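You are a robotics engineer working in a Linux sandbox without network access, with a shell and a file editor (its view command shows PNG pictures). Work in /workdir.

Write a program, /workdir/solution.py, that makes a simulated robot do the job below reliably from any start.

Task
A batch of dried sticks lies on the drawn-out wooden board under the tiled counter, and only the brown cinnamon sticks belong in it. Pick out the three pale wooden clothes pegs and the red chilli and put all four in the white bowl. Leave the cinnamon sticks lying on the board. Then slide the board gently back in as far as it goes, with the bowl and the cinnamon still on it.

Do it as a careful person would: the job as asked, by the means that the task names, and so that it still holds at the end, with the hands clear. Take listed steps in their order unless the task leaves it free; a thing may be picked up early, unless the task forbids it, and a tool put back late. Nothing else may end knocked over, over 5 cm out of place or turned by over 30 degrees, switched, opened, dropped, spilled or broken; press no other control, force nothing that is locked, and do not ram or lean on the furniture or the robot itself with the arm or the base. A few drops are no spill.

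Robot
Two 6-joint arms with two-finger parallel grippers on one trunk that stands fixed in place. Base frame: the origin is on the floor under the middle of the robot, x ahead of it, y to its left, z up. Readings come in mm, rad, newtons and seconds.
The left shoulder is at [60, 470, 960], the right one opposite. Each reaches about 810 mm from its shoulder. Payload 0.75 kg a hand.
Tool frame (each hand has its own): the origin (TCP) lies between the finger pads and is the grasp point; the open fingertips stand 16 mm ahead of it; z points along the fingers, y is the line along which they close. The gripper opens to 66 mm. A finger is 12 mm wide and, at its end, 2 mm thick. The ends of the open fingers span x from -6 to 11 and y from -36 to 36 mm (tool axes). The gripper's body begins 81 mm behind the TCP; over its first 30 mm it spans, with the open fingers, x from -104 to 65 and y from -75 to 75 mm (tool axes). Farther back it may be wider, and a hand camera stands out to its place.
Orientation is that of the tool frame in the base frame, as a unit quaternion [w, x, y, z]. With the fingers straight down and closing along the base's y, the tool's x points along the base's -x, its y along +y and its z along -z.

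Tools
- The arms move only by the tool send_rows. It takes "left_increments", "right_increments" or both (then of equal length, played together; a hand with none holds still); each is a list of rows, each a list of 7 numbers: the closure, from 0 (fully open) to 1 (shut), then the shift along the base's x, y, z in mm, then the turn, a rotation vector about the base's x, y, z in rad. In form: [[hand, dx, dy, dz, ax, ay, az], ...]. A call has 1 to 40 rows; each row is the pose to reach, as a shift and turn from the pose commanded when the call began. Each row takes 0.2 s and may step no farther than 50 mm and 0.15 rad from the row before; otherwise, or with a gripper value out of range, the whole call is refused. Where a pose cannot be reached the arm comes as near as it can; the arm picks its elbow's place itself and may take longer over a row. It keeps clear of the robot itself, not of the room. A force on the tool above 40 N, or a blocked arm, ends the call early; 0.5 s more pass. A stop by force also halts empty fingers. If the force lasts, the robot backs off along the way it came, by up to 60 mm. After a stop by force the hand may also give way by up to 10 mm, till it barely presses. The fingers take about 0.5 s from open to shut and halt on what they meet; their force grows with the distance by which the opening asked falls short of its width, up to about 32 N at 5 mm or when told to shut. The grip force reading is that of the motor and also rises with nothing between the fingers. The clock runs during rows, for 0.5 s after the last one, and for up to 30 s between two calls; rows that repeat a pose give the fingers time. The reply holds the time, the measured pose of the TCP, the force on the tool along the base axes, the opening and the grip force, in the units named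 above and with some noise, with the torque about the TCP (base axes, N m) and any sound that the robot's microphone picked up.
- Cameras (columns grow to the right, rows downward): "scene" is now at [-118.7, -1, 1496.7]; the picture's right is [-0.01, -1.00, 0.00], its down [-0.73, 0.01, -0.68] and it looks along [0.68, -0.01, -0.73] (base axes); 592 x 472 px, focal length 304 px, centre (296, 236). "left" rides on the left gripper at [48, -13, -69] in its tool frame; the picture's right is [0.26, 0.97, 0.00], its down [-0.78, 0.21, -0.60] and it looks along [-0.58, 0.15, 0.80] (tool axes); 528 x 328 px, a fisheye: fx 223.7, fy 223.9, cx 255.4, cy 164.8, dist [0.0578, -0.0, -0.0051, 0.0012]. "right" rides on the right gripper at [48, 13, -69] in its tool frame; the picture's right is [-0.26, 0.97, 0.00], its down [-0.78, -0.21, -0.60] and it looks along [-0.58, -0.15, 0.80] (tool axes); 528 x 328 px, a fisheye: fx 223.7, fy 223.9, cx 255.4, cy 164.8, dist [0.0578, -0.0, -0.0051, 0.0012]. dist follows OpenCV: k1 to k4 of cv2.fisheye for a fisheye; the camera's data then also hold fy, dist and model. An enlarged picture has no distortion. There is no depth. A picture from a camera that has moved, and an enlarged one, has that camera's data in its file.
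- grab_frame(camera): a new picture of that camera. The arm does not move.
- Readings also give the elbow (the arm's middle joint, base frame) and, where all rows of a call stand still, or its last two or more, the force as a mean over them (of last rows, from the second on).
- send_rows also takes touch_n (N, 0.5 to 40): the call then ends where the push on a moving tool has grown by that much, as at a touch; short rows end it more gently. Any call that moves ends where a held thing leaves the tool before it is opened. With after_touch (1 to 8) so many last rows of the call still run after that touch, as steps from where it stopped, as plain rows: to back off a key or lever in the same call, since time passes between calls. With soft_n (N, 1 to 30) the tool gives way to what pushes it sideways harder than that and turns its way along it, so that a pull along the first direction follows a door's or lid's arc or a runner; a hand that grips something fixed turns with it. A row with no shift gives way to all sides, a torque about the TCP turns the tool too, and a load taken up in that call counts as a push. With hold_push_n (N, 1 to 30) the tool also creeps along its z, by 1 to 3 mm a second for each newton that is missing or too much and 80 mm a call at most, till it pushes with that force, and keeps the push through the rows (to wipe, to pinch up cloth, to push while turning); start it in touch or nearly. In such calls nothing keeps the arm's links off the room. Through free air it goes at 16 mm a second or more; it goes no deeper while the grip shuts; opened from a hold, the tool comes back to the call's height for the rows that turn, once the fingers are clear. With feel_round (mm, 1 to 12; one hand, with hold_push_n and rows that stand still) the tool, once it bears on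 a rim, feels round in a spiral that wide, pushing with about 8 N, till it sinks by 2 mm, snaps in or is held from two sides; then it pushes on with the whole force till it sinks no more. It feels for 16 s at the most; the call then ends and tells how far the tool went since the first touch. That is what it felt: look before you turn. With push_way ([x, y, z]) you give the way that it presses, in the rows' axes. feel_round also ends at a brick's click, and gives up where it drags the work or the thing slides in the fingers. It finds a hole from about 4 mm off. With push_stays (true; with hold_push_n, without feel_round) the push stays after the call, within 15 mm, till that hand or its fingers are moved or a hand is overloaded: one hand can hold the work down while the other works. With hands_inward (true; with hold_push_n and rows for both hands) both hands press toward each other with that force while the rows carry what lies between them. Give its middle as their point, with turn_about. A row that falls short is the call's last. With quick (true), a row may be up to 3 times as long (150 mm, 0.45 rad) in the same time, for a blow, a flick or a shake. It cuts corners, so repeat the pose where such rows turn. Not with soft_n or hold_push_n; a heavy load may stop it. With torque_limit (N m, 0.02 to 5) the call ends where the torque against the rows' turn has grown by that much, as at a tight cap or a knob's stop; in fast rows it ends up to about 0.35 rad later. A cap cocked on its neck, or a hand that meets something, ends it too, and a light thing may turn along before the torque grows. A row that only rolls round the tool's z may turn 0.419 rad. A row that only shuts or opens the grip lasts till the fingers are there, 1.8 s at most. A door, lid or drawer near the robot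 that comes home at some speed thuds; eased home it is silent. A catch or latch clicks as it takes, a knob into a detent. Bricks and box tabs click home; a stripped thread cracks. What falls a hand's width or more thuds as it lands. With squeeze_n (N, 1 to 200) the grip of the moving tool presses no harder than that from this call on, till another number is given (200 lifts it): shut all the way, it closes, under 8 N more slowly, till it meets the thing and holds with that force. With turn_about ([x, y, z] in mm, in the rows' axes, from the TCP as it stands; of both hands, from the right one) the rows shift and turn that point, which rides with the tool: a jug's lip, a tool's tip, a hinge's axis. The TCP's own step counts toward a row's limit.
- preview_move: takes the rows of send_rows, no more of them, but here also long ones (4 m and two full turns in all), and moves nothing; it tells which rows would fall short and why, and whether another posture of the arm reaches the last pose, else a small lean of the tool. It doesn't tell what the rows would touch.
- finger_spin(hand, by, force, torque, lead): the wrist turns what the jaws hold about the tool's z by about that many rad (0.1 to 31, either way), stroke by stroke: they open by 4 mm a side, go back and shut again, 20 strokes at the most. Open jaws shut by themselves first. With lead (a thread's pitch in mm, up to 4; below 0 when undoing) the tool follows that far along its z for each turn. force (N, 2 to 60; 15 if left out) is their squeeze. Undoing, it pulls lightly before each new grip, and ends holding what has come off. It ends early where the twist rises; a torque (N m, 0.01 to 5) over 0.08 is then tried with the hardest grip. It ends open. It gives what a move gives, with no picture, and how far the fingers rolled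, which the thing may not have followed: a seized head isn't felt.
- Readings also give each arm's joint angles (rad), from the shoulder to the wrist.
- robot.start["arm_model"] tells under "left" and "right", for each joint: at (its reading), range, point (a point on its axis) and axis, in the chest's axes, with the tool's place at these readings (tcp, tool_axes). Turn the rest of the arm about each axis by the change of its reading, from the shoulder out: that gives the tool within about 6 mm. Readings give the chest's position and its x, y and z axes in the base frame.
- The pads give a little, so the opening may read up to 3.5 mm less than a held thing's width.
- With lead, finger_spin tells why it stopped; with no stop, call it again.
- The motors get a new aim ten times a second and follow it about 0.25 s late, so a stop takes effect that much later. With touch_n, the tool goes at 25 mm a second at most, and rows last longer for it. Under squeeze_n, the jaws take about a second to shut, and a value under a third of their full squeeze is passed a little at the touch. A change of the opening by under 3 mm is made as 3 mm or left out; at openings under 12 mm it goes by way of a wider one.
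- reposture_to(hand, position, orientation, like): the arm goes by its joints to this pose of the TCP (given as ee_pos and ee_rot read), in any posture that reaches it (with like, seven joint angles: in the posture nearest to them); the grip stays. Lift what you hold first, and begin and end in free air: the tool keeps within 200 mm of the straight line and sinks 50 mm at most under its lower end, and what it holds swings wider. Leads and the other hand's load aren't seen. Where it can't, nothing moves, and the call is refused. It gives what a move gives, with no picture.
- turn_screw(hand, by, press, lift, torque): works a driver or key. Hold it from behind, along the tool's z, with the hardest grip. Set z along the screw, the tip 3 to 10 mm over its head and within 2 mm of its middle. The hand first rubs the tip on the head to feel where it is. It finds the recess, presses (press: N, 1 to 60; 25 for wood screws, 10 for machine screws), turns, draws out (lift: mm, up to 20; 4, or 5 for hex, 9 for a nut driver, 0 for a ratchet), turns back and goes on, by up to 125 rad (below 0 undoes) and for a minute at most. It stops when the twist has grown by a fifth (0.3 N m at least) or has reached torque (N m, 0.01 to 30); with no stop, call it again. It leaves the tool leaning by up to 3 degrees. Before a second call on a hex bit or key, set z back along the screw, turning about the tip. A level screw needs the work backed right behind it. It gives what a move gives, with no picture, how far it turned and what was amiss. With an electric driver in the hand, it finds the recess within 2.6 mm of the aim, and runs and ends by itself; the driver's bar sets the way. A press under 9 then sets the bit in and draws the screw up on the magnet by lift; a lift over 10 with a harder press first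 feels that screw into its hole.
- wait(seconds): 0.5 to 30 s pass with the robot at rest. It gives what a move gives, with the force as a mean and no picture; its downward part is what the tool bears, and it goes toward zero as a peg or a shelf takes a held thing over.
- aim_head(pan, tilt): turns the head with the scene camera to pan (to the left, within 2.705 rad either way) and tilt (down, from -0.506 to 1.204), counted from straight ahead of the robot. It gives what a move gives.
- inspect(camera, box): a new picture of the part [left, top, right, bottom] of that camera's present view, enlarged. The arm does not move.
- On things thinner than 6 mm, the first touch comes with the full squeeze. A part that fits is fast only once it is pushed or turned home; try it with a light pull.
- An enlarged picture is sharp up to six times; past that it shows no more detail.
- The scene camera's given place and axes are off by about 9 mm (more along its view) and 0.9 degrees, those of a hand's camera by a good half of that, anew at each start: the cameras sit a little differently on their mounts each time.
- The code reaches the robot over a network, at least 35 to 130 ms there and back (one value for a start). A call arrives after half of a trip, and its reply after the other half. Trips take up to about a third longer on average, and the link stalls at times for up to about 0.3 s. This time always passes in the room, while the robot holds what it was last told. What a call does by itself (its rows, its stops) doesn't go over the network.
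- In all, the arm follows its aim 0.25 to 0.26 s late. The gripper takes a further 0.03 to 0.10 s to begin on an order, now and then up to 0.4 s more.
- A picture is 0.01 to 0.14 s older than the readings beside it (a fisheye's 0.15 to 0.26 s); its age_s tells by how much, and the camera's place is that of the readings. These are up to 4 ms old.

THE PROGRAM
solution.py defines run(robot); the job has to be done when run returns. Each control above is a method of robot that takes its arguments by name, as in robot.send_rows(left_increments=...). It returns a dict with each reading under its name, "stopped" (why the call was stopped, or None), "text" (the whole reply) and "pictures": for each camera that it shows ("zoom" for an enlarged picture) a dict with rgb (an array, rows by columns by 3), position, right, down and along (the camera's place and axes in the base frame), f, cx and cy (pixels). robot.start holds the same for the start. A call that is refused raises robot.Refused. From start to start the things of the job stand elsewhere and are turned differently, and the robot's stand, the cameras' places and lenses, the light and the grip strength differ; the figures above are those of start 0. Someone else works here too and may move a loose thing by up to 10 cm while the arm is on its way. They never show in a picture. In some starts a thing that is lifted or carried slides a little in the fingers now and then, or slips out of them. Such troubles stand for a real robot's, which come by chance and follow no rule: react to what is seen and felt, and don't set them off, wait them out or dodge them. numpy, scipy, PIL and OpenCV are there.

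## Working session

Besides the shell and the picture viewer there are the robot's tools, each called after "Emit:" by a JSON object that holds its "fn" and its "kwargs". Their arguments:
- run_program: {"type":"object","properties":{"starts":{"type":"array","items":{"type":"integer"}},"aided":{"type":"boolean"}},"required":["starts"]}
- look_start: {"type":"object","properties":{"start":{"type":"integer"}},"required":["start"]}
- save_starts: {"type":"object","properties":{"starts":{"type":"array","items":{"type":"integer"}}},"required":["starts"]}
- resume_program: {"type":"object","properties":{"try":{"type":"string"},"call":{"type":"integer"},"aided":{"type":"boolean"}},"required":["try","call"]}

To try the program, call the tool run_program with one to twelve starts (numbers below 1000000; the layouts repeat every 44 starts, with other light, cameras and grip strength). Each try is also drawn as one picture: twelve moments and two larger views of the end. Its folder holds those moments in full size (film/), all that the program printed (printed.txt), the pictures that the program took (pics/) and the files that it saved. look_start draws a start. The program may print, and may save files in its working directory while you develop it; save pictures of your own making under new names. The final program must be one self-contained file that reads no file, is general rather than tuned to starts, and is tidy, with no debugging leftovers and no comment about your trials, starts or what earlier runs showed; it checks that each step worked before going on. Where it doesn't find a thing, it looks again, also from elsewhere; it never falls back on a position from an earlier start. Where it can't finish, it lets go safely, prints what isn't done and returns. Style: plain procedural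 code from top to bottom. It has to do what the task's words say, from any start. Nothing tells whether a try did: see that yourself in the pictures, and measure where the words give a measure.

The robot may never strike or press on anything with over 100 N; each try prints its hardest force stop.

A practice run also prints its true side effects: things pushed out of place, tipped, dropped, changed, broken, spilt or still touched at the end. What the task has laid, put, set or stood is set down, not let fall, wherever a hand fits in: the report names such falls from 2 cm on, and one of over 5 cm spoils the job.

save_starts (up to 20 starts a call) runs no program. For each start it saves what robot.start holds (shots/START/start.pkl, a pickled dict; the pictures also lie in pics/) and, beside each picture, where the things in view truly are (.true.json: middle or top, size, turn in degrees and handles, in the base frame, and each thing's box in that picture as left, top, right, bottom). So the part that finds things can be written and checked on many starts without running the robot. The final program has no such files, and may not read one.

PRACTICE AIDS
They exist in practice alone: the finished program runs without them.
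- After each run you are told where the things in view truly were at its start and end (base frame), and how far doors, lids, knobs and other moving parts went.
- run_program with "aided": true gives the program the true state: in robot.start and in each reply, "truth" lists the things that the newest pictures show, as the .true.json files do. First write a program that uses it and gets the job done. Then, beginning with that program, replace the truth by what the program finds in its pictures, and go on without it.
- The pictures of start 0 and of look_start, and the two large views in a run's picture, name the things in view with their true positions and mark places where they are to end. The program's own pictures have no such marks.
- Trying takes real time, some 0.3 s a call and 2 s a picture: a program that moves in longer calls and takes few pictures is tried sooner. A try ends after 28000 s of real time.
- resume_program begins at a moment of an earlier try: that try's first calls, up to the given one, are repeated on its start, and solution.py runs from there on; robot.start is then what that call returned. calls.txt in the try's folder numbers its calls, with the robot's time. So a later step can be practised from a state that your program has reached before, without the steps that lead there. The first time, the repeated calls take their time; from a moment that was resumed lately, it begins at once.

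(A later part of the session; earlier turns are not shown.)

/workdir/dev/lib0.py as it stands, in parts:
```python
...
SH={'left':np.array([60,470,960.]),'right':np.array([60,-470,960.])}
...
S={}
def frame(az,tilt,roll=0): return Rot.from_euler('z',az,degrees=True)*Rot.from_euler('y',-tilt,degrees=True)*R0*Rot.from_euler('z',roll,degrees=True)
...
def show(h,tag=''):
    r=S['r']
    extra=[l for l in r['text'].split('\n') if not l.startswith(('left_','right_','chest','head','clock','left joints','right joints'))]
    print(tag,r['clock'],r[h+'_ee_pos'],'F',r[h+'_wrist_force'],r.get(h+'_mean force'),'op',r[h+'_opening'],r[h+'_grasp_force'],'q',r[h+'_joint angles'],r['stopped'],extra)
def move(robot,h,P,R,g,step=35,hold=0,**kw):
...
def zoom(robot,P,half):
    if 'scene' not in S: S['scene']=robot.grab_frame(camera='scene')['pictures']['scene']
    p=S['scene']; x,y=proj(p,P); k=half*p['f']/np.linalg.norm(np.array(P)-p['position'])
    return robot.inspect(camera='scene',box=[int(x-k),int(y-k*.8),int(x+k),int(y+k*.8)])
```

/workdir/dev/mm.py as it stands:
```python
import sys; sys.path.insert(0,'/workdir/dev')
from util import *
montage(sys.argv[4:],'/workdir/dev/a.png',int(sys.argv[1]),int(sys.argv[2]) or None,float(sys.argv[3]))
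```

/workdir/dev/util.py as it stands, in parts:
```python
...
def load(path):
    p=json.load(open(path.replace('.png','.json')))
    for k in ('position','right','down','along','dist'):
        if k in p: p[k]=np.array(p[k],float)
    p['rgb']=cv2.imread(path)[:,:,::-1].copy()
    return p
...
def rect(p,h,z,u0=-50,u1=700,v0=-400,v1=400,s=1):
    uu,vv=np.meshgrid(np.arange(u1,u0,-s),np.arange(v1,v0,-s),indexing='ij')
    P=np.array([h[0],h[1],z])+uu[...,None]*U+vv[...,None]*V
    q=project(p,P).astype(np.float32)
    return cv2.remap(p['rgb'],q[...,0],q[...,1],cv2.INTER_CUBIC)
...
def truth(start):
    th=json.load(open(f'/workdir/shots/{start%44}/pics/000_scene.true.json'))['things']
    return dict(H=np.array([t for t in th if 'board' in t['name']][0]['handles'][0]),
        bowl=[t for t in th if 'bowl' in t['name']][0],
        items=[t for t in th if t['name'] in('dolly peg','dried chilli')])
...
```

View /workdir/dev/a.png

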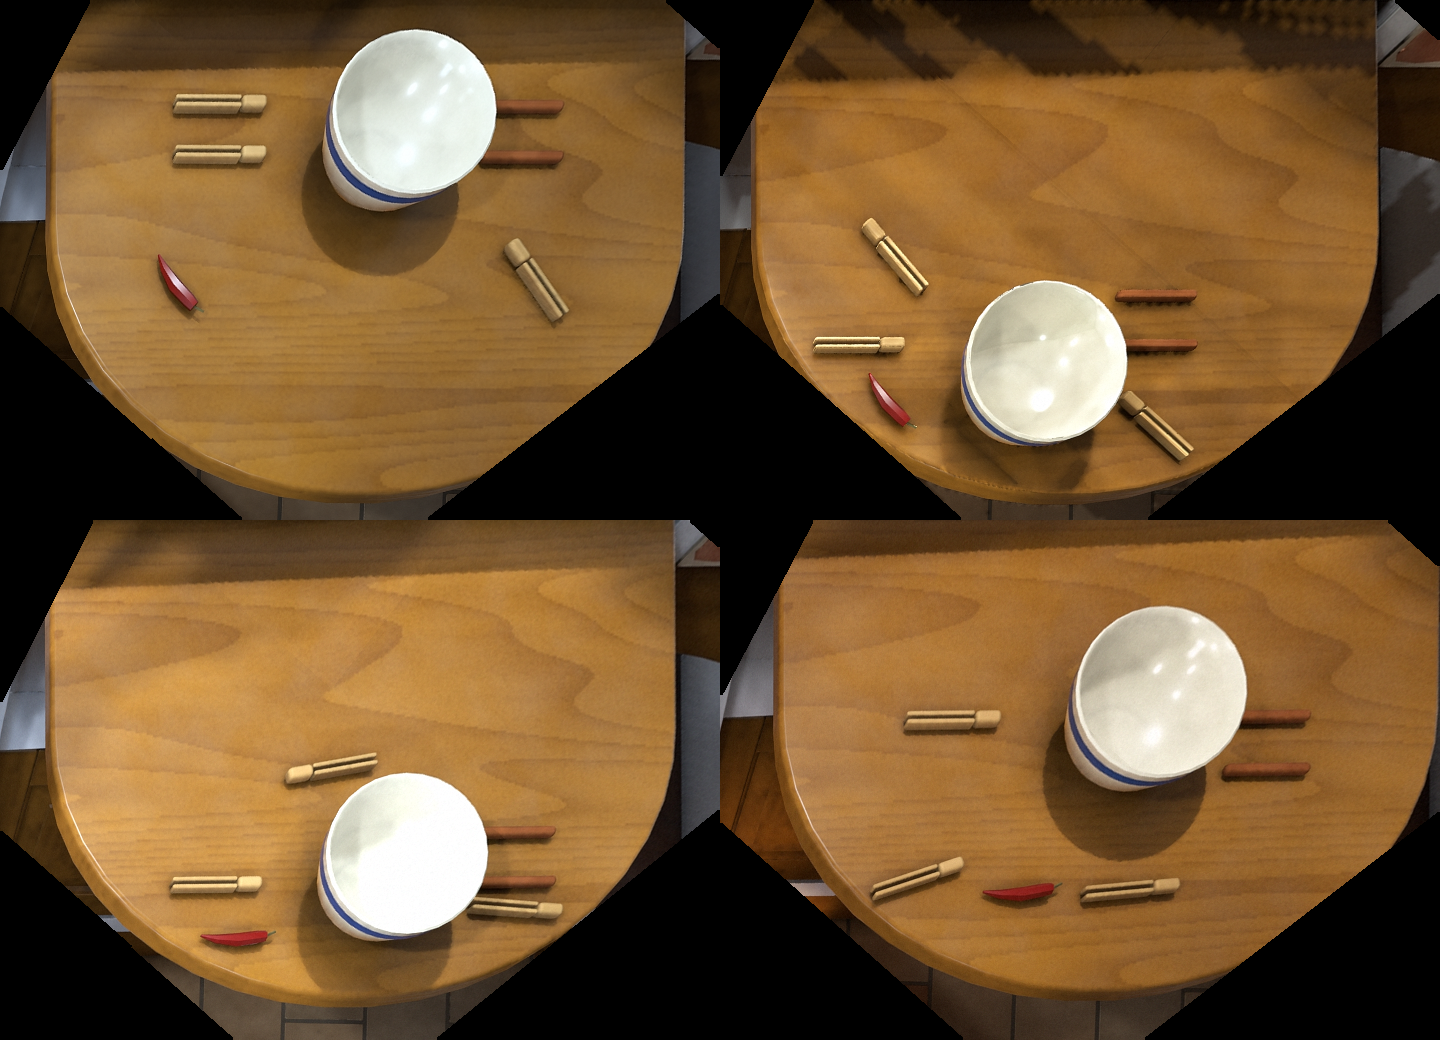

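```bash
cd /workdir/dev; cat > t4.py <<'E'
from util import *
ims=[]
for s in (9,43,14):
    d=f'../runs/012_start{s}'; T=truth(s)
    z=sorted(glob.glob(d+'/pics/*zoom.png'))
    im=rect(load(z[0]),T['H'],805,-40,480,-360,360).astype(np.float32)
    im=cv2.GaussianBlur(im,(0,0),1.2)+4
    L=np.log(im)
    a=L[...,1]-L[...,0]; b=L[...,2]-L[...,0]
    row=[np.clip(128+300*(a-np.median(a[200:400,100:600])),0,255),np.clip(128+150*(b-np.median(b[200:400,100:600])),0,255),np.clip(128+150*(L[...,0]-np.median(L[200:400,100:600,0])),0,255)]
    ims.append(np.hstack(row))
cv2.imwrite('a.png',cv2.resize(np.vstack(ims).astype(np.uint8),None,fx=.7,fy=.7,interpolation=cv2.INTER_AREA))
E
python3 t4.py
```

```text
(no output)
```

View /workdir/dev/a.png

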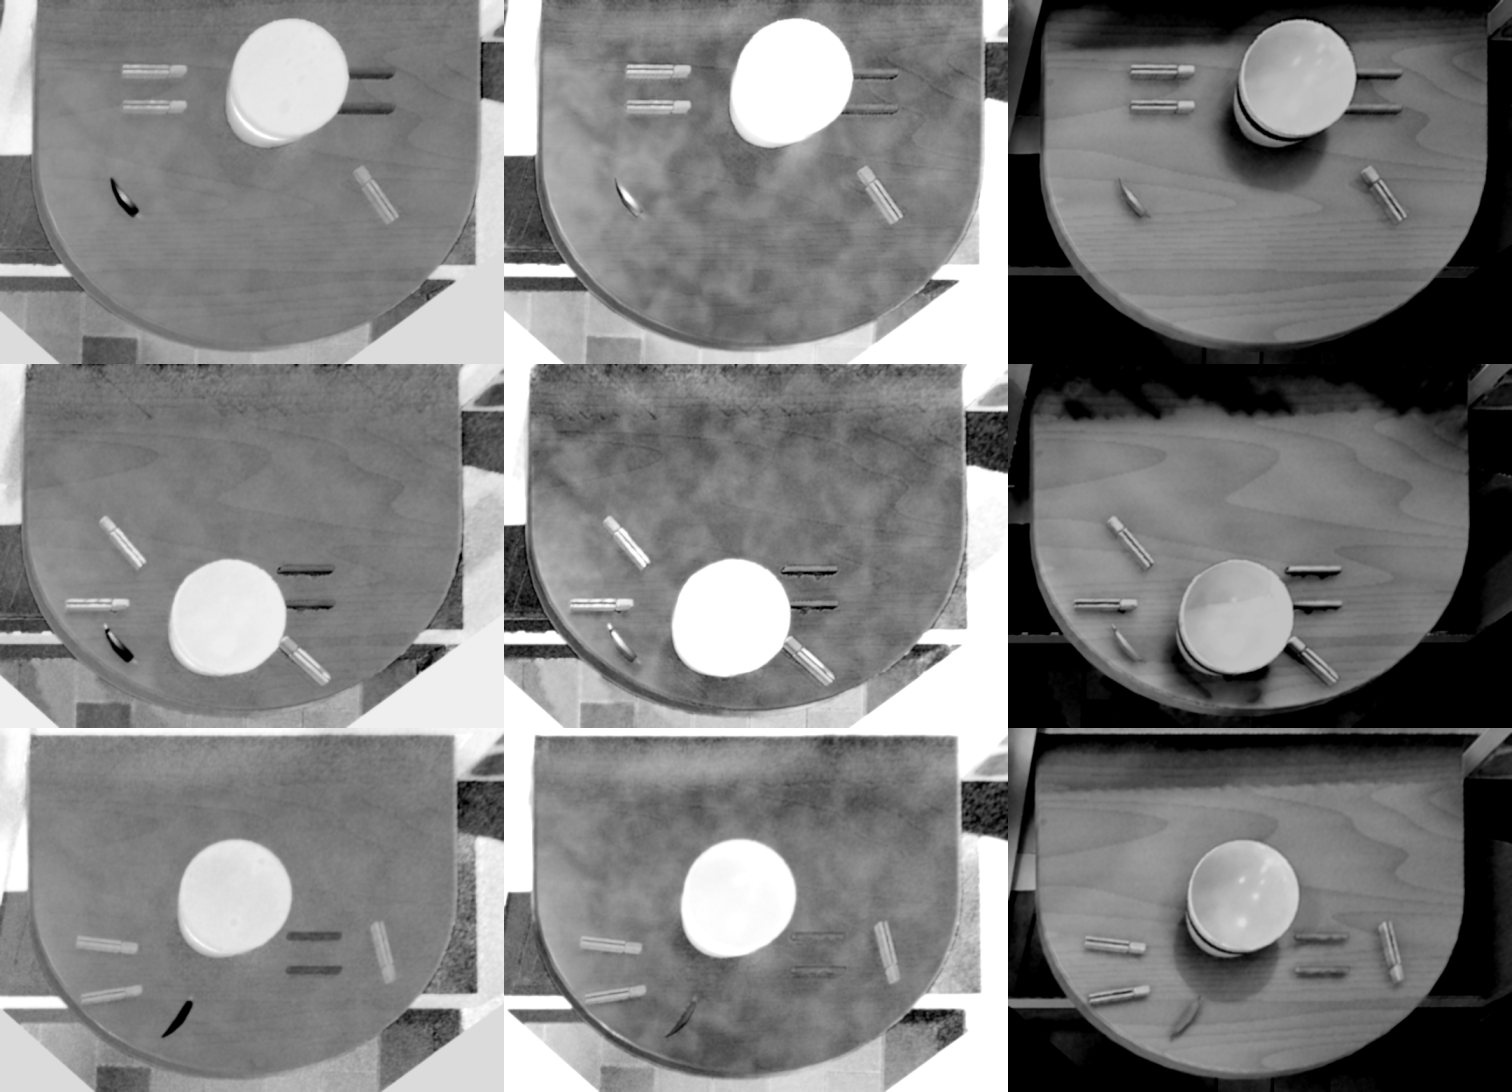

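```bash
cd /workdir
cat dev/lib0.py > solution.py; cat >> solution.py <<'E'
def run(robot):
    S.clear(); S['r']=robot.start
    B=np.array(truth(robot.start,'bowl')[0]['centre'])
    move(robot,'left',[250,440,1110],frame(0,0),0)
    e=B-SH['right']; e[2]=0; e/=np.linalg.norm(e); az=np.degrees(np.arctan2(e[1],e[0]))
    move(robot,'right',B-170*e+130*Z,frame(az,0),0)
    for d,h in ((150,70),(140,45)):
        move(robot,'right',B-d*e+h*Z,frame(az,12),0,hold=3); show('right')
        robot.inspect(camera='right',box=[120,80,400,328])
    move(robot,'right',B-170*e+130*Z,frame(az,0),0)
    move(robot,'right',B-170*e+130*Z,frame(az,0,170),0)
    move(robot,'right',B-110*e+120*Z,frame(az,-5,170),0,hold=3); show('right')
    robot.grab_frame(camera='right')
E
```

```text
(no output)
```

Emit:
{"fn": "run_program", "kwargs": {"starts": [24], "aided": true}}

```text
start 24: the program ran to its end; ended at 17 s after 10 calls; force stops 0; side effects: none; picture: runs/013_start24/film.png
truly, at the start (base frame, mm): dried chilli middle [427.0, 55.0, 806.0], turned -61.0 degrees; soup bowl middle [510.0, -70.0, 830.0], turned -58.0 degrees; dolly peg middle [599.0, 81.0, 805.0], turned -160.0 degrees; dolly peg middle [536.0, 168.0, 805.0], turned -45.0 degrees; dolly peg middle [647.0, -118.0, 805.0], turned 77.0 degrees; pull-out board middle [728.0, 144.0, 786.0], slid to 200.0 (shut 0.0, open 200.0)
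truly, at the end (base frame, mm): dried chilli middle [427.0, 55.0, 806.0], turned -61.0 degrees; soup bowl middle [510.0, -70.0, 830.0], turned -58.0 degrees; dolly peg middle [599.0, 81.0, 805.0], turned -160.0 degrees; dolly peg middle [536.0, 168.0, 805.0], turned -45.0 degrees; dolly peg middle [647.0, -118.0, 805.0], turned 77.0 degrees; pull-out board middle [728.0, 144.0, 786.0], slid to 200.0 (shut 0.0, open 200.0); cinnamon stick middle [713.0, -79.0, 804.0], turned -45.0 degrees; cinnamon stick middle [748.0, -44.0, 804.0], turned -45.0 degrees
truly, parts that move: pull-out board slides from 0 (shut) to 200 (open) mm: 200 at the start, 200 to 200 on the way, 200 at the end
 6.3 [397.8, -172.1, 898.4] F [3.7, 2.4, 6.9] [3.79, 2.2, 6.16] op 66.1 0.0 q [0.721, 0.29, 0.0, 1.752, 0.007, 0.895, -0.01] None []
 7.8 [402.1, -167.2, 871.3] F [-9.5, -9.2, 2.5] [-8.47, -8.92, 2.12] op 66.1 0.2 q [0.726, 0.354, 0.0, 1.752, -0.005, 0.838, 0.002] None []
 16.7 [427.8, -142.5, 951.4] F [-18.4, -16.8, -5.7] [-17.5, -15.03, -5.92] op 66.1 0.0 q [0.728, 0.557, 0.0, 1.122, -0.002, 1.538, 2.971] None []
```

```bash
cd /workdir; python3 dev/mm.py 3 0 1.0 $(ls runs/013_start24/pics/*.png | tail -n +4)
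```

```text
(no output)
```

View /workdir/dev/a.png

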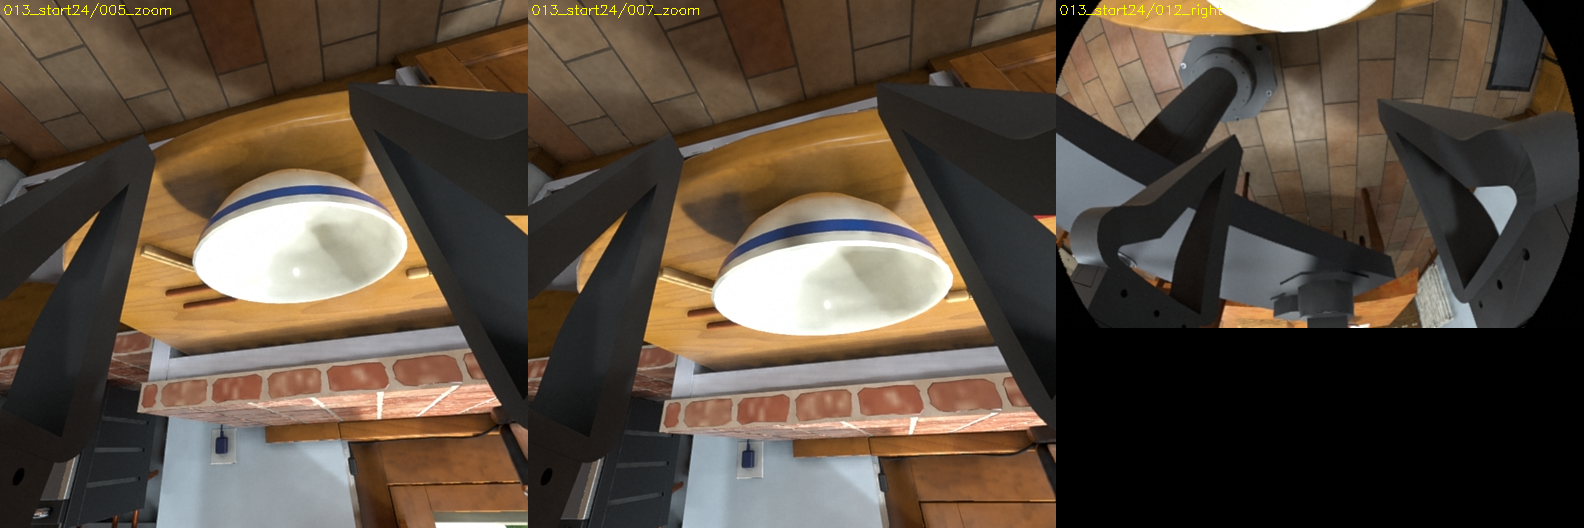

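```bash
cd /workdir; ls; ls dev runs; cat dev/util.py; cat dev/lib0.py; cat dev/mm.py
```

```text
dev
pics
runs
shots
solution.py
start0
dev:
a.png
lib0.py
m0.png
m1.png
m2.png
m3.png
mm.py
mont.py
reach.py
summ.py
t1.py
t2.py
t3.py
t4.py
util.py

runs:
002_start1
005_start0
006_start0
007_start0
008_start0
009_start24
010_start24
011_start1
012_start14
012_start20
012_start22
012_start23
012_start29
012_start3
012_start33
012_start38
012_start41
012_start43
012_start7
012_start9
013_start24
import json, cv2, numpy as np
def load(path):
    p=json.load(open(path.replace('.png','.json')))
    for k in ('position','right','down','along','dist'):
        if k in p: p[k]=np.array(p[k],float)
    p['rgb']=cv2.imread(path)[:,:,::-1].copy()
    return p
def project(p,P):
    d=np.asarray(P,float)-p['position']
    x,y,z=d@p['right'],d@p['down'],d@p['along']
    if p.get('model')=='fisheye':
        r=np.hypot(x,y)+1e-9; t=np.arctan2(r,z); k=p['dist']
        td=t*(1+k[0]*t**2+k[1]*t**4+k[2]*t**6+k[3]*t**8)
        return np.stack([p['cx']+p['f']*td*x/r,p['cy']+p['fy']*td*y/r],-1)
    return np.stack([p['cx']+p['f']*x/z,p['cy']+p['f']*y/z],-1)
def ray(p,px):
    px=np.asarray(px,float)
    x=(px[...,0]-p['cx'])/p['f']; y=(px[...,1]-p['cy'])/p.get('fy',p['f'])
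    if p.get('model')=='fisheye':
        td=np.hypot(x,y)+1e-9; t=td.copy(); k=p['dist']
        for _ in range(10): t=td/(1+k[0]*t**2+k[1]*t**4+k[2]*t**6+k[3]*t**8)
        x,y,z=np.sin(t)*x/td,np.sin(t)*y/td,np.cos(t)
    else: z=np.ones_like(x)
    d=x[...,None]*p['right']+y[...,None]*p['down']+z[...,None]*p['along']
    return d/np.linalg.norm(d,axis=-1,keepdims=True)
def onplane(p,px,z):
    d=ray(p,px); return p['position']+d*((z-p['position'][2])/d[...,2])[...,None]
U=np.array([1,1,0])/2**.5; V=np.array([-1,1,0])/2**.5
def rect(p,h,z,u0=-50,u1=700,v0=-400,v1=400,s=1):
    uu,vv=np.meshgrid(np.arange(u1,u0,-s),np.arange(v1,v0,-s),indexing='ij')
    P=np.array([h[0],h[1],z])+uu[...,None]*U+vv[...,None]*V
    q=project(p,P).astype(np.float32)
    return cv2.remap(p['rgb'],q[...,0],q[...,1],cv2.INTER_CUBIC)
def save(path,rgb): cv2.imwrite(path,np.ascontiguousarray(rgb[:,:,::-1]))
def montage(paths,out,cols=3,w=None,gain=1.0):
    ims=[cv2.imread(p) for p in paths]
    if w: ims=[cv2.resize(i,(w,int(i.shape[0]*w/i.shape[1])),interpolation=cv2.INTER_AREA) for i in ims]
    H=max(i.shape[0] for i in ims); W=max(i.shape[1] for i in ims)
    rows=-(-len(ims)//cols); M=np.zeros((rows*H,cols*W,3),np.uint8)
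    for k,(i,p) in enumerate(zip(ims,paths)):
        i=np.clip(i*gain,0,255).astype(np.uint8)
        cv2.putText(i,'/'.join(p.split('/')[-3::2])[:-4],(3,14),0,.45,(0,255,255),1)
        M[k//cols*H:k//cols*H+i.shape[0],k%cols*W:k%cols*W+i.shape[1]]=i
    cv2.imwrite(out,M)
import glob,os,re
def truth(start):
    th=json.load(open(f'/workdir/shots/{start%44}/pics/000_scene.true.json'))['things']
    return dict(H=np.array([t for t in th if 'board' in t['name']][0]['handles'][0]),
        bowl=[t for t in th if 'bowl' in t['name']][0],
        items=[t for t in th if t['name'] in('dolly peg','dried chilli')])
def startof(d): return int(re.search(r'start(\d+)',d).group(1))
import numpy as np, pickle
from scipy.spatial.transform import Rotation as Rot
SH={'left':np.array([60,470,960.]),'right':np.array([60,-470,960.])}
R0=Rot.from_matrix(np.diag([-1,1,-1.]))
U=np.array([1,1,0])/2**.5; V=np.array([-1,1,0])/2**.5; Z=np.array([0,0,1.])
S={}
def frame(az,tilt,roll=0): return Rot.from_euler('z',az,degrees=True)*Rot.from_euler('y',-tilt,degrees=True)*R0*Rot.from_euler('z',roll,degrees=True)
def pose(h):
    r=S['r']; q=r[h+'_ee_rot']
    return np.array(r[h+'_ee_pos']),Rot.from_quat([q[1],q[2],q[3],q[0]])
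def show(h,tag=''):
    r=S['r']
    extra=[l for l in r['text'].split('\n') if not l.startswith(('left_','right_','chest','head','clock','left joints','right joints'))]
    print(tag,r['clock'],r[h+'_ee_pos'],'F',r[h+'_wrist_force'],r.get(h+'_mean force'),'op',r[h+'_opening'],r[h+'_grasp_force'],'q',r[h+'_joint angles'],r['stopped'],extra)
def move(robot,h,P,R,g,step=35,hold=0,**kw):
    p,r=pose(h)
    if R is None: R=r
    rv=(R*r.inv()).as_rotvec()
    w0=p-200*r.apply(Z); w1=np.array(P)-200*R.apply(Z)
    n=int(np.ceil(max(np.linalg.norm(np.array(P)-p)/step,np.linalg.norm(w1-w0)/step,np.linalg.norm(rv)/0.11,1)))
    rows=[]
    for i in range(1,n+1):
        t=i/n
        rows.append([g,*(w0+(w1-w0)*t+200*(Rot.from_rotvec(rv*t)*r).apply(Z)-p),*(rv*t)])
    rows+=[rows[-1]]*hold
    S['r']=robot.send_rows(**{h+'_increments':[[float(x) for x in r] for r in rows]},**kw)
    return S['r']
def shift(robot,h,d,g,n=1,hold=0,**kw):
    rows=[[g,*(np.array(d,float)*(i+1)/n),0,0,0] for i in range(n)]
    rows+=[rows[-1]]*hold
    S['r']=robot.send_rows(**{h+'_increments':[[float(x) for x in r] for r in rows]},**kw)
    return S['r']
def truth(r,name): return [t for t in r['truth'] if name in t['name']]
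def proj(p,P):
    d=np.array(P)-p['position']; z=d@p['along']
    return p['cx']+p['f']*(d@p['right'])/z, p['cy']+p['f']*(d@p['down'])/z
def zoom(robot,P,half):
    if 'scene' not in S: S['scene']=robot.grab_frame(camera='scene')['pictures']['scene']
    p=S['scene']; x,y=proj(p,P); k=half*p['f']/np.linalg.norm(np.array(P)-p['position'])
    return robot.inspect(camera='scene',box=[int(x-k),int(y-k*.8),int(x+k),int(y+k*.8)])
import sys; sys.path.insert(0,'/workdir/dev')
from util import *
montage(sys.argv[4:],'/workdir/dev/a.png',int(sys.argv[1]),int(sys.argv[2]) or None,float(sys.argv[3]))
```

```bash
cd /workdir; cat solution.py | tail -60; cat shots/0/pics/000_scene.true.json; cat dev/reach.py; python3 dev/reach.py
```

```text
import numpy as np, pickle
from scipy.spatial.transform import Rotation as Rot
SH={'left':np.array([60,470,960.]),'right':np.array([60,-470,960.])}
R0=Rot.from_matrix(np.diag([-1,1,-1.]))
U=np.array([1,1,0])/2**.5; V=np.array([-1,1,0])/2**.5; Z=np.array([0,0,1.])
S={}
def frame(az,tilt,roll=0): return Rot.from_euler('z',az,degrees=True)*Rot.from_euler('y',-tilt,degrees=True)*R0*Rot.from_euler('z',roll,degrees=True)
def pose(h):
    r=S['r']; q=r[h+'_ee_rot']
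    return np.array(r[h+'_ee_pos']),Rot.from_quat([q[1],q[2],q[3],q[0]])
def show(h,tag=''):
    r=S['r']
    extra=[l for l in r['text'].split('\n') if not l.startswith(('left_','right_','chest','head','clock','left joints','right joints'))]
    print(tag,r['clock'],r[h+'_ee_pos'],'F',r[h+'_wrist_force'],r.get(h+'_mean force'),'op',r[h+'_opening'],r[h+'_grasp_force'],'q',r[h+'_joint angles'],r['stopped'],extra)
def move(robot,h,P,R,g,step=35,hold=0,**kw):
    p,r=pose(h)
    if R is None: R=r
    rv=(R*r.inv()).as_rotvec()
    w0=p-200*r.apply(Z); w1=np.array(P)-200*R.apply(Z)
    n=int(np.ceil(max(np.linalg.norm(np.array(P)-p)/step,np.linalg.norm(w1-w0)/step,np.linalg.norm(rv)/0.11,1)))
    rows=[]
    for i in range(1,n+1):
        t=i/n
        rows.append([g,*(w0+(w1-w0)*t+200*(Rot.from_rotvec(rv*t)*r).apply(Z)-p),*(rv*t)])
    rows+=[rows[-1]]*hold
    S['r']=robot.send_rows(**{h+'_increments':[[float(x) for x in r] for r in rows]},**kw)
    return S['r']
def shift(robot,h,d,g,n=1,hold=0,**kw):
    rows=[[g,*(np.array(d,float)*(i+1)/n),0,0,0] for i in range(n)]
    rows+=[rows[-1]]*hold
    S['r']=robot.send_rows(**{h+'_increments':[[float(x) for x in r] for r in rows]},**kw)
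    return S['r']
def truth(r,name): return [t for t in r['truth'] if name in t['name']]
def proj(p,P):
    d=np.array(P)-p['position']; z=d@p['along']
    return p['cx']+p['f']*(d@p['right'])/z, p['cy']+p['f']*(d@p['down'])/z
def zoom(robot,P,half):
    if 'scene' not in S: S['scene']=robot.grab_frame(camera='scene')['pictures']['scene']
    p=S['scene']; x,y=proj(p,P); k=half*p['f']/np.linalg.norm(np.array(P)-p['position'])
    return robot.inspect(camera='scene',box=[int(x-k),int(y-k*.8),int(x+k),int(y+k*.8)])
def run(robot):
    S.clear(); S['r']=robot.start
    B=np.array(truth(robot.start,'bowl')[0]['centre'])
    move(robot,'left',[250,440,1110],frame(0,0),0)
    e=B-SH['right']; e[2]=0; e/=np.linalg.norm(e); az=np.degrees(np.arctan2(e[1],e[0]))
    move(robot,'right',B-170*e+130*Z,frame(az,0),0)
    for d,h in ((150,70),(140,45)):
        move(robot,'right',B-d*e+h*Z,frame(az,12),0,hold=3); show('right')
        robot.inspect(camera='right',box=[120,80,400,328])
    move(robot,'right',B-170*e+130*Z,frame(az,0),0)
    move(robot,'right',B-170*e+130*Z,frame(az,0,170),0)
    move(robot,'right',B-110*e+120*Z,frame(az,-5,170),0,hold=3); show('right')
    robot.grab_frame(camera='right')
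{"time_s": 0.0, "things": [{"name": "dried chilli", "centre": [490.0, 126.0, 806.0], "size": [68.0, 12.0, 13.0], "yaw": -116.0, "tilt": 0, "foot_top_z": [800.0, 813.0], "box": [246, 241, 267, 249]}, {"name": "soup bowl", "centre": [662.0, 153.0, 830.0], "size": [150.0, 143.0, 61.0], "yaw": -45.0, "tilt": 0, "foot_top_z": [800.0, 861.0], "box": [227, 182, 273, 216]}, {"name": "dolly peg", "centre": [488.0, 216.0, 805.0], "size": [90.0, 12.0, 11.0], "yaw": -34.0, "tilt": 0, "foot_top_z": [800.0, 811.0], "box": [214, 236, 236, 257]}, {"name": "dolly peg", "centre": [598.0, 301.0, 805.0], "size": [90.0, 12.0, 11.0], "yaw": -45.0, "tilt": 0, "foot_top_z": [800.0, 811.0], "box": [192, 213, 217, 229]}, {"name": "dolly peg", "centre": [684.0, -110.0, 805.0], "size": [90.0, 12.0, 11.0], "yaw": -10.0, "tilt": 0, "foot_top_z": [800.0, 811.0]}, {"name": "pull-out board", "centre": [728.0, 215.0, 786.0], "handles": [[458.0, -55.0, 786.0]], "moves": "slides", "axis": [-0.71, -0.71, 0.0], "now": 200.0, "shut_open": [0.0, 200.0], "box": [135, 151, 341, 289]}]}import pickle, json, numpy as np
L=np.array([60,470.]);R=np.array([60,-470.])
u=np.array([1,1])/2**.5; v=np.array([-1,1])/2**.5
def rel(yaw,d):
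    a=(yaw-np.degrees(np.arctan2(d[1],d[0]))+90)%180-90
    return a
for s in range(44):
    th=json.load(open(f'shots/{s}/pics/000_scene.true.json'))['things']
    h=np.array([t for t in th if t['name']=='pull-out board'][0]['handles'][0][:2])
    o=[]
    for t in th:
        if 'yaw' not in t: continue
        c=np.array(t['centre'][:2]); dl=np.linalg.norm(c-L); dr=np.linalg.norm(c-R)
        n=t['name'].split()[-1][0]
        uv=f"[{(c-h)@u:.0f},{(c-h)@v:.0f}]"
        if n=='b': o.insert(0,f"B L{dl:.0f} R{dr:.0f}{uv}")
        elif n=='s': pass
        elif dl<dr: o.append(f"{n} L{dl:.0f}/{rel(t['yaw'],c-L):.0f}{uv}")
        else: o.append(f"{n} R{dr:.0f}/{rel(t['yaw'],c-R):.0f}{uv}")
    print(s,' | '.join(o))
0 B L680 R866[291,3] | c L551/-77[151,105] | p L498/-3[213,170] | p L564/-28[351,153] | p R720/-40[121,-199]
1 B L759 R697[115,-56] | c L602/-88[91,101] | p L564/1[152,142] | p L654/84[198,58] | p R713/-70[94,-206]
2 B L665 R807[282,4] | c L486/11[115,168] | p L469/80[219,191] | p L539/-22[342,154] | p R673/36[141,-109]
3 B L706 R665[139,-3] | c L560/87[146,143] | p L512/65[148,191] | p L569/-15[289,153] | p R702/-65[136,-199]
4 B L706 R764[238,4] | c L592/-72[103,112] | p L568/-15[283,153] | p L582/-19[333,153] | p R691/43[136,-164]
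5 B L743 R722[194,-38] | c R604/80[78,4] | p L560/11[240,152] | p L502/7[156,202] | p R667/-83[97,-204]
6 B L714 R726[199,-58] | c L573/21[77,84] | p L486/-84[208,173] | p L568/-16[139,86] | p R645/-78[95,-190]
7 B L711 R757[231,-2] | c R615/89[88,86] | p L519/22[103,185] | p L562/-12[255,153] | p R618/-80[91,-18]
8 B L704 R641[115,-1] | c L525/67[144,177] | p L519/-18[206,188] | p L561/-12[252,153] | p R669/14[105,-188]
9 B L723 R845[320,3] | c L512/-62[199,194] | p L582/-19[330,153] | p L600/-23[379,153] | p R758/50[207,-161]
10 B L711 R750[224,-53] | c L548/35[71,110] | p L497/-23[151,157] | p L493/-0[238,170] | p R616/62[74,-160]
11 B L694 R660[134,8] | c L541/29[88,164] | p L564/-80[166,139] | p L559/-9[231,151] | p R641/48[83,-165]
12 B L723 R845[320,3] | c L629/75[173,75] | p L582/-19[330,153] | p L599/-24[380,153] | p R733/64[194,-106]
13 B L691 R645[120,12] | c L553/-42[74,154] | p L514/-26[153,189] | p L557/-9[226,153] | p R639/-15[83,-157]
14 B L607 R739[211,50] | c L556/60[72,102] | p L454/13[108,200] | p L449/-12[181,206] | p R720/28[170,-200]
15 B L658 R710[185,-3] | c L524/61[243,140] | p L467/84[172,187] | p L532/-20[323,153] | p R659/-16[122,-139]
16 B L700 R692[115,4] | c L553/-27[196,161] | p L497/78[118,207] | p L579/-18[269,153] | p R709/49[110,-144]
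17 B L686 R722[197,19] | c L543/-27[71,164] | p L512/75[210,196] | p L572/-16[298,153] | p R653/15[110,-118]
18 B L704 R736[211,3] | c L551/-16[244,162] | p L553/61[90,152] | p L557/8[202,149] | p R613/80[81,-57]
19 B L660 R780[255,3] | c L486/25[83,170] | p L478/-38[163,175] | p L529/-19[315,153] | p R710/29[159,-200]
20 B L701 R626[100,3] | c L568/26[86,137] | p L523/81[167,181] | p L644/86[233,66] | p R614/-72[61,-147]
21 B L725 R857[281,4] | c L568/1[120,136] | p L524/-19[192,190] | p L604/-25[340,153] | p R714/66[112,-154]
22 B L712 R798[272,4] | c R681/-59[156,22] | p L568/-17[190,137] | p L583/-19[332,153] | p R673/-2[134,-100]
23 B L700 R673[97,4] | c L572/4[52,133] | p L550/-2[107,153] | p L679/-1[223,37] | p R680/-79[80,-146]
24 B L703 R602[76,3] | c L554/-12[106,150] | p L665/56[246,47] | p L564/-13[263,153] | p R684/46[139,-128]
25 B L700 R681[105,4] | c L536/68[74,168] | p L585/-13[225,134] | p L567/-21[141,139] | p R666/-74[65,-146]
26 B L758 R691[110,-54] | c L617/6[105,87] | p L522/52[104,182] | p L578/5[227,142] | p R711/-71[95,-197]
27 B L698 R703[177,6] | c L548/35[120,155] | p L547/-42[197,159] | p L561/-11[252,153] | p R634/56[89,-120]
28 B L666 R746[221,-8] | c L506/6[152,148] | p L447/-87[186,209] | p L523/-17[292,153] | p R648/-50[104,-168]
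29 B L730 R713[185,-25] | c L576/-60[193,129] | p L591/11[129,112] | p L513/-77[211,194] | p R657/-47[100,-165]
30 B L699 R728[152,8] | c L557/85[107,146] | p L527/12[244,200] | p L589/-21[301,154] | p R702/-71[94,-175]
31 B L708 R769[193,4] | c L571/27[133,134] | p L574/-26[198,140] | p L573/-17[253,154] | p R693/-85[92,-151]
32 B L710 R741[215,-3] | c R593/-40[66,79] | p L545/-11[135,158] | p L563/-12[262,153] | p R634/26[84,-138]
33 B L628 R711[135,77] | c L498/0[90,206] | p L480/-7[145,227] | p L545/74[233,177] | p R685/-82[94,-110]
34 B L654 R719[143,51] | c L526/-47[88,177] | p L502/-6[144,204] | p L523/-88[209,194] | p R664/7[81,-56]
35 B L712 R798[272,4] | c L604/-59[116,99] | p L537/16[185,168] | p L583/-19[332,153] | p R648/-31[91,-163]
36 B L717 R825[248,4] | c L562/77[71,141] | p L515/-31[216,204] | p L592/-22[308,153] | p R727/25[124,-162]
37 B L686 R702[177,18] | c L496/28[179,209] | p L559/-10[238,153] | p L569/-15[287,153] | p R688/-21[136,-156]
38 B L704 R742[216,3] | c R575/81[42,132] | p L610/-6[100,94] | p L503/-39[199,204] | p R601/-72[47,-147]
39 B L725 R854[328,3] | c L569/-70[240,143] | p L584/-20[339,153] | p L603/-24[388,153] | p R749/28[198,-157]
40 B L719 R832[256,4] | c L605/-14[120,100] | p L577/-18[266,154] | p L530/6[215,188] | p R733/-44[123,-187]
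41 B L696 R644[119,7] | c L676/-26[225,33] | p L546/-69[74,161] | p L546/-27[198,160] | p R675/22[124,-149]
42 B L673 R740[215,34] | c L563/-2[86,143] | p L512/5[132,191] | p L501/-41[231,210] | p R628/-34[79,-133]
43 B L639 R620[95,65] | c L518/-47[87,187] | p L486/-1[145,217] | p L530/-60[235,181] | p R601/58[64,-80]
```

View /workdir/start0/pics/000_scene.png

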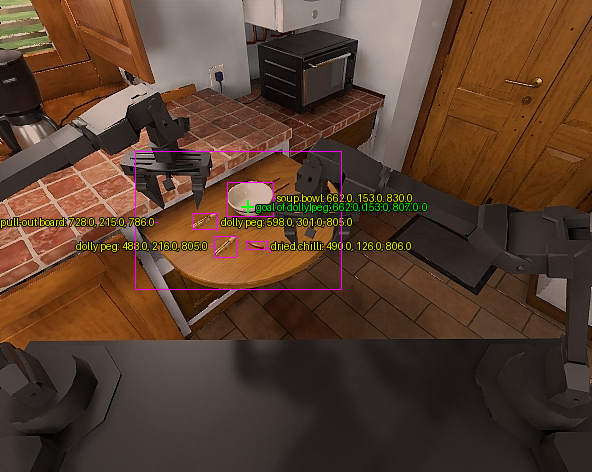

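```bash
cd /workdir; ls runs/012_start3/pics runs/012_start3; cat runs/012_start3/pics/*zoom.json | head -c 1500; python3 dev/mm.py 3 520 1.0 $(for s in 3 7 9 14 20 22 23 29 33; do ls runs/012_start$s/pics/*_zoom.png | head -1; done)
```

```text
runs/012_start3:
calls.txt
film
film.png
pics
printed.txt
solution.py

runs/012_start3/pics:
000_left.json
000_left.png
000_right.json
000_right.png
000_scene.json
000_scene.png
005_scene.json
005_scene.png
006_zoom.json
006_zoom.png
007_zoom.json
007_zoom.png
008_zoom.json
008_zoom.png
009_zoom.json
009_zoom.png
010_zoom.json
010_zoom.png
{"position": [-116.5, 5.3, 1500.5], "right": [0.059, -0.9983, 0.0], "down": [-0.7017, -0.0415, -0.7112], "along": [0.71, 0.042, -0.703], "f": 727.3, "cx": 366.3, "cy": 232.7, "age_s": 0.093}{"position": [-116.5, 5.3, 1500.5], "right": [0.059, -0.9983, 0.0], "down": [-0.7017, -0.0415, -0.7112], "along": [0.71, 0.042, -0.703], "f": 1803.3, "cx": 632.5, "cy": 418.5, "age_s": 0.089}{"position": [-116.5, 5.3, 1500.5], "right": [0.059, -0.9983, 0.0], "down": [-0.7017, -0.0415, -0.7112], "along": [0.71, 0.042, -0.703], "f": 1803.3, "cx": 632.5, "cy": 90.0, "age_s": 0.072}{"position": [-116.5, 5.3, 1500.5], "right": [0.059, -0.9983, 0.0], "down": [-0.7017, -0.0415, -0.7112], "along": [0.71, 0.042, -0.703], "f": 1803.3, "cx": 105.4, "cy": 418.5, "age_s": 0.078}{"position": [-116.5, 5.3, 1500.5], "right": [0.059, -0.9983, 0.0], "down": [-0.7017, -0.0415, -0.7112], "along": [0.71, 0.042, -0.703], "f": 1803.3, "cx": 105.4, "cy": 90.0, "age_s": 0.075}
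```

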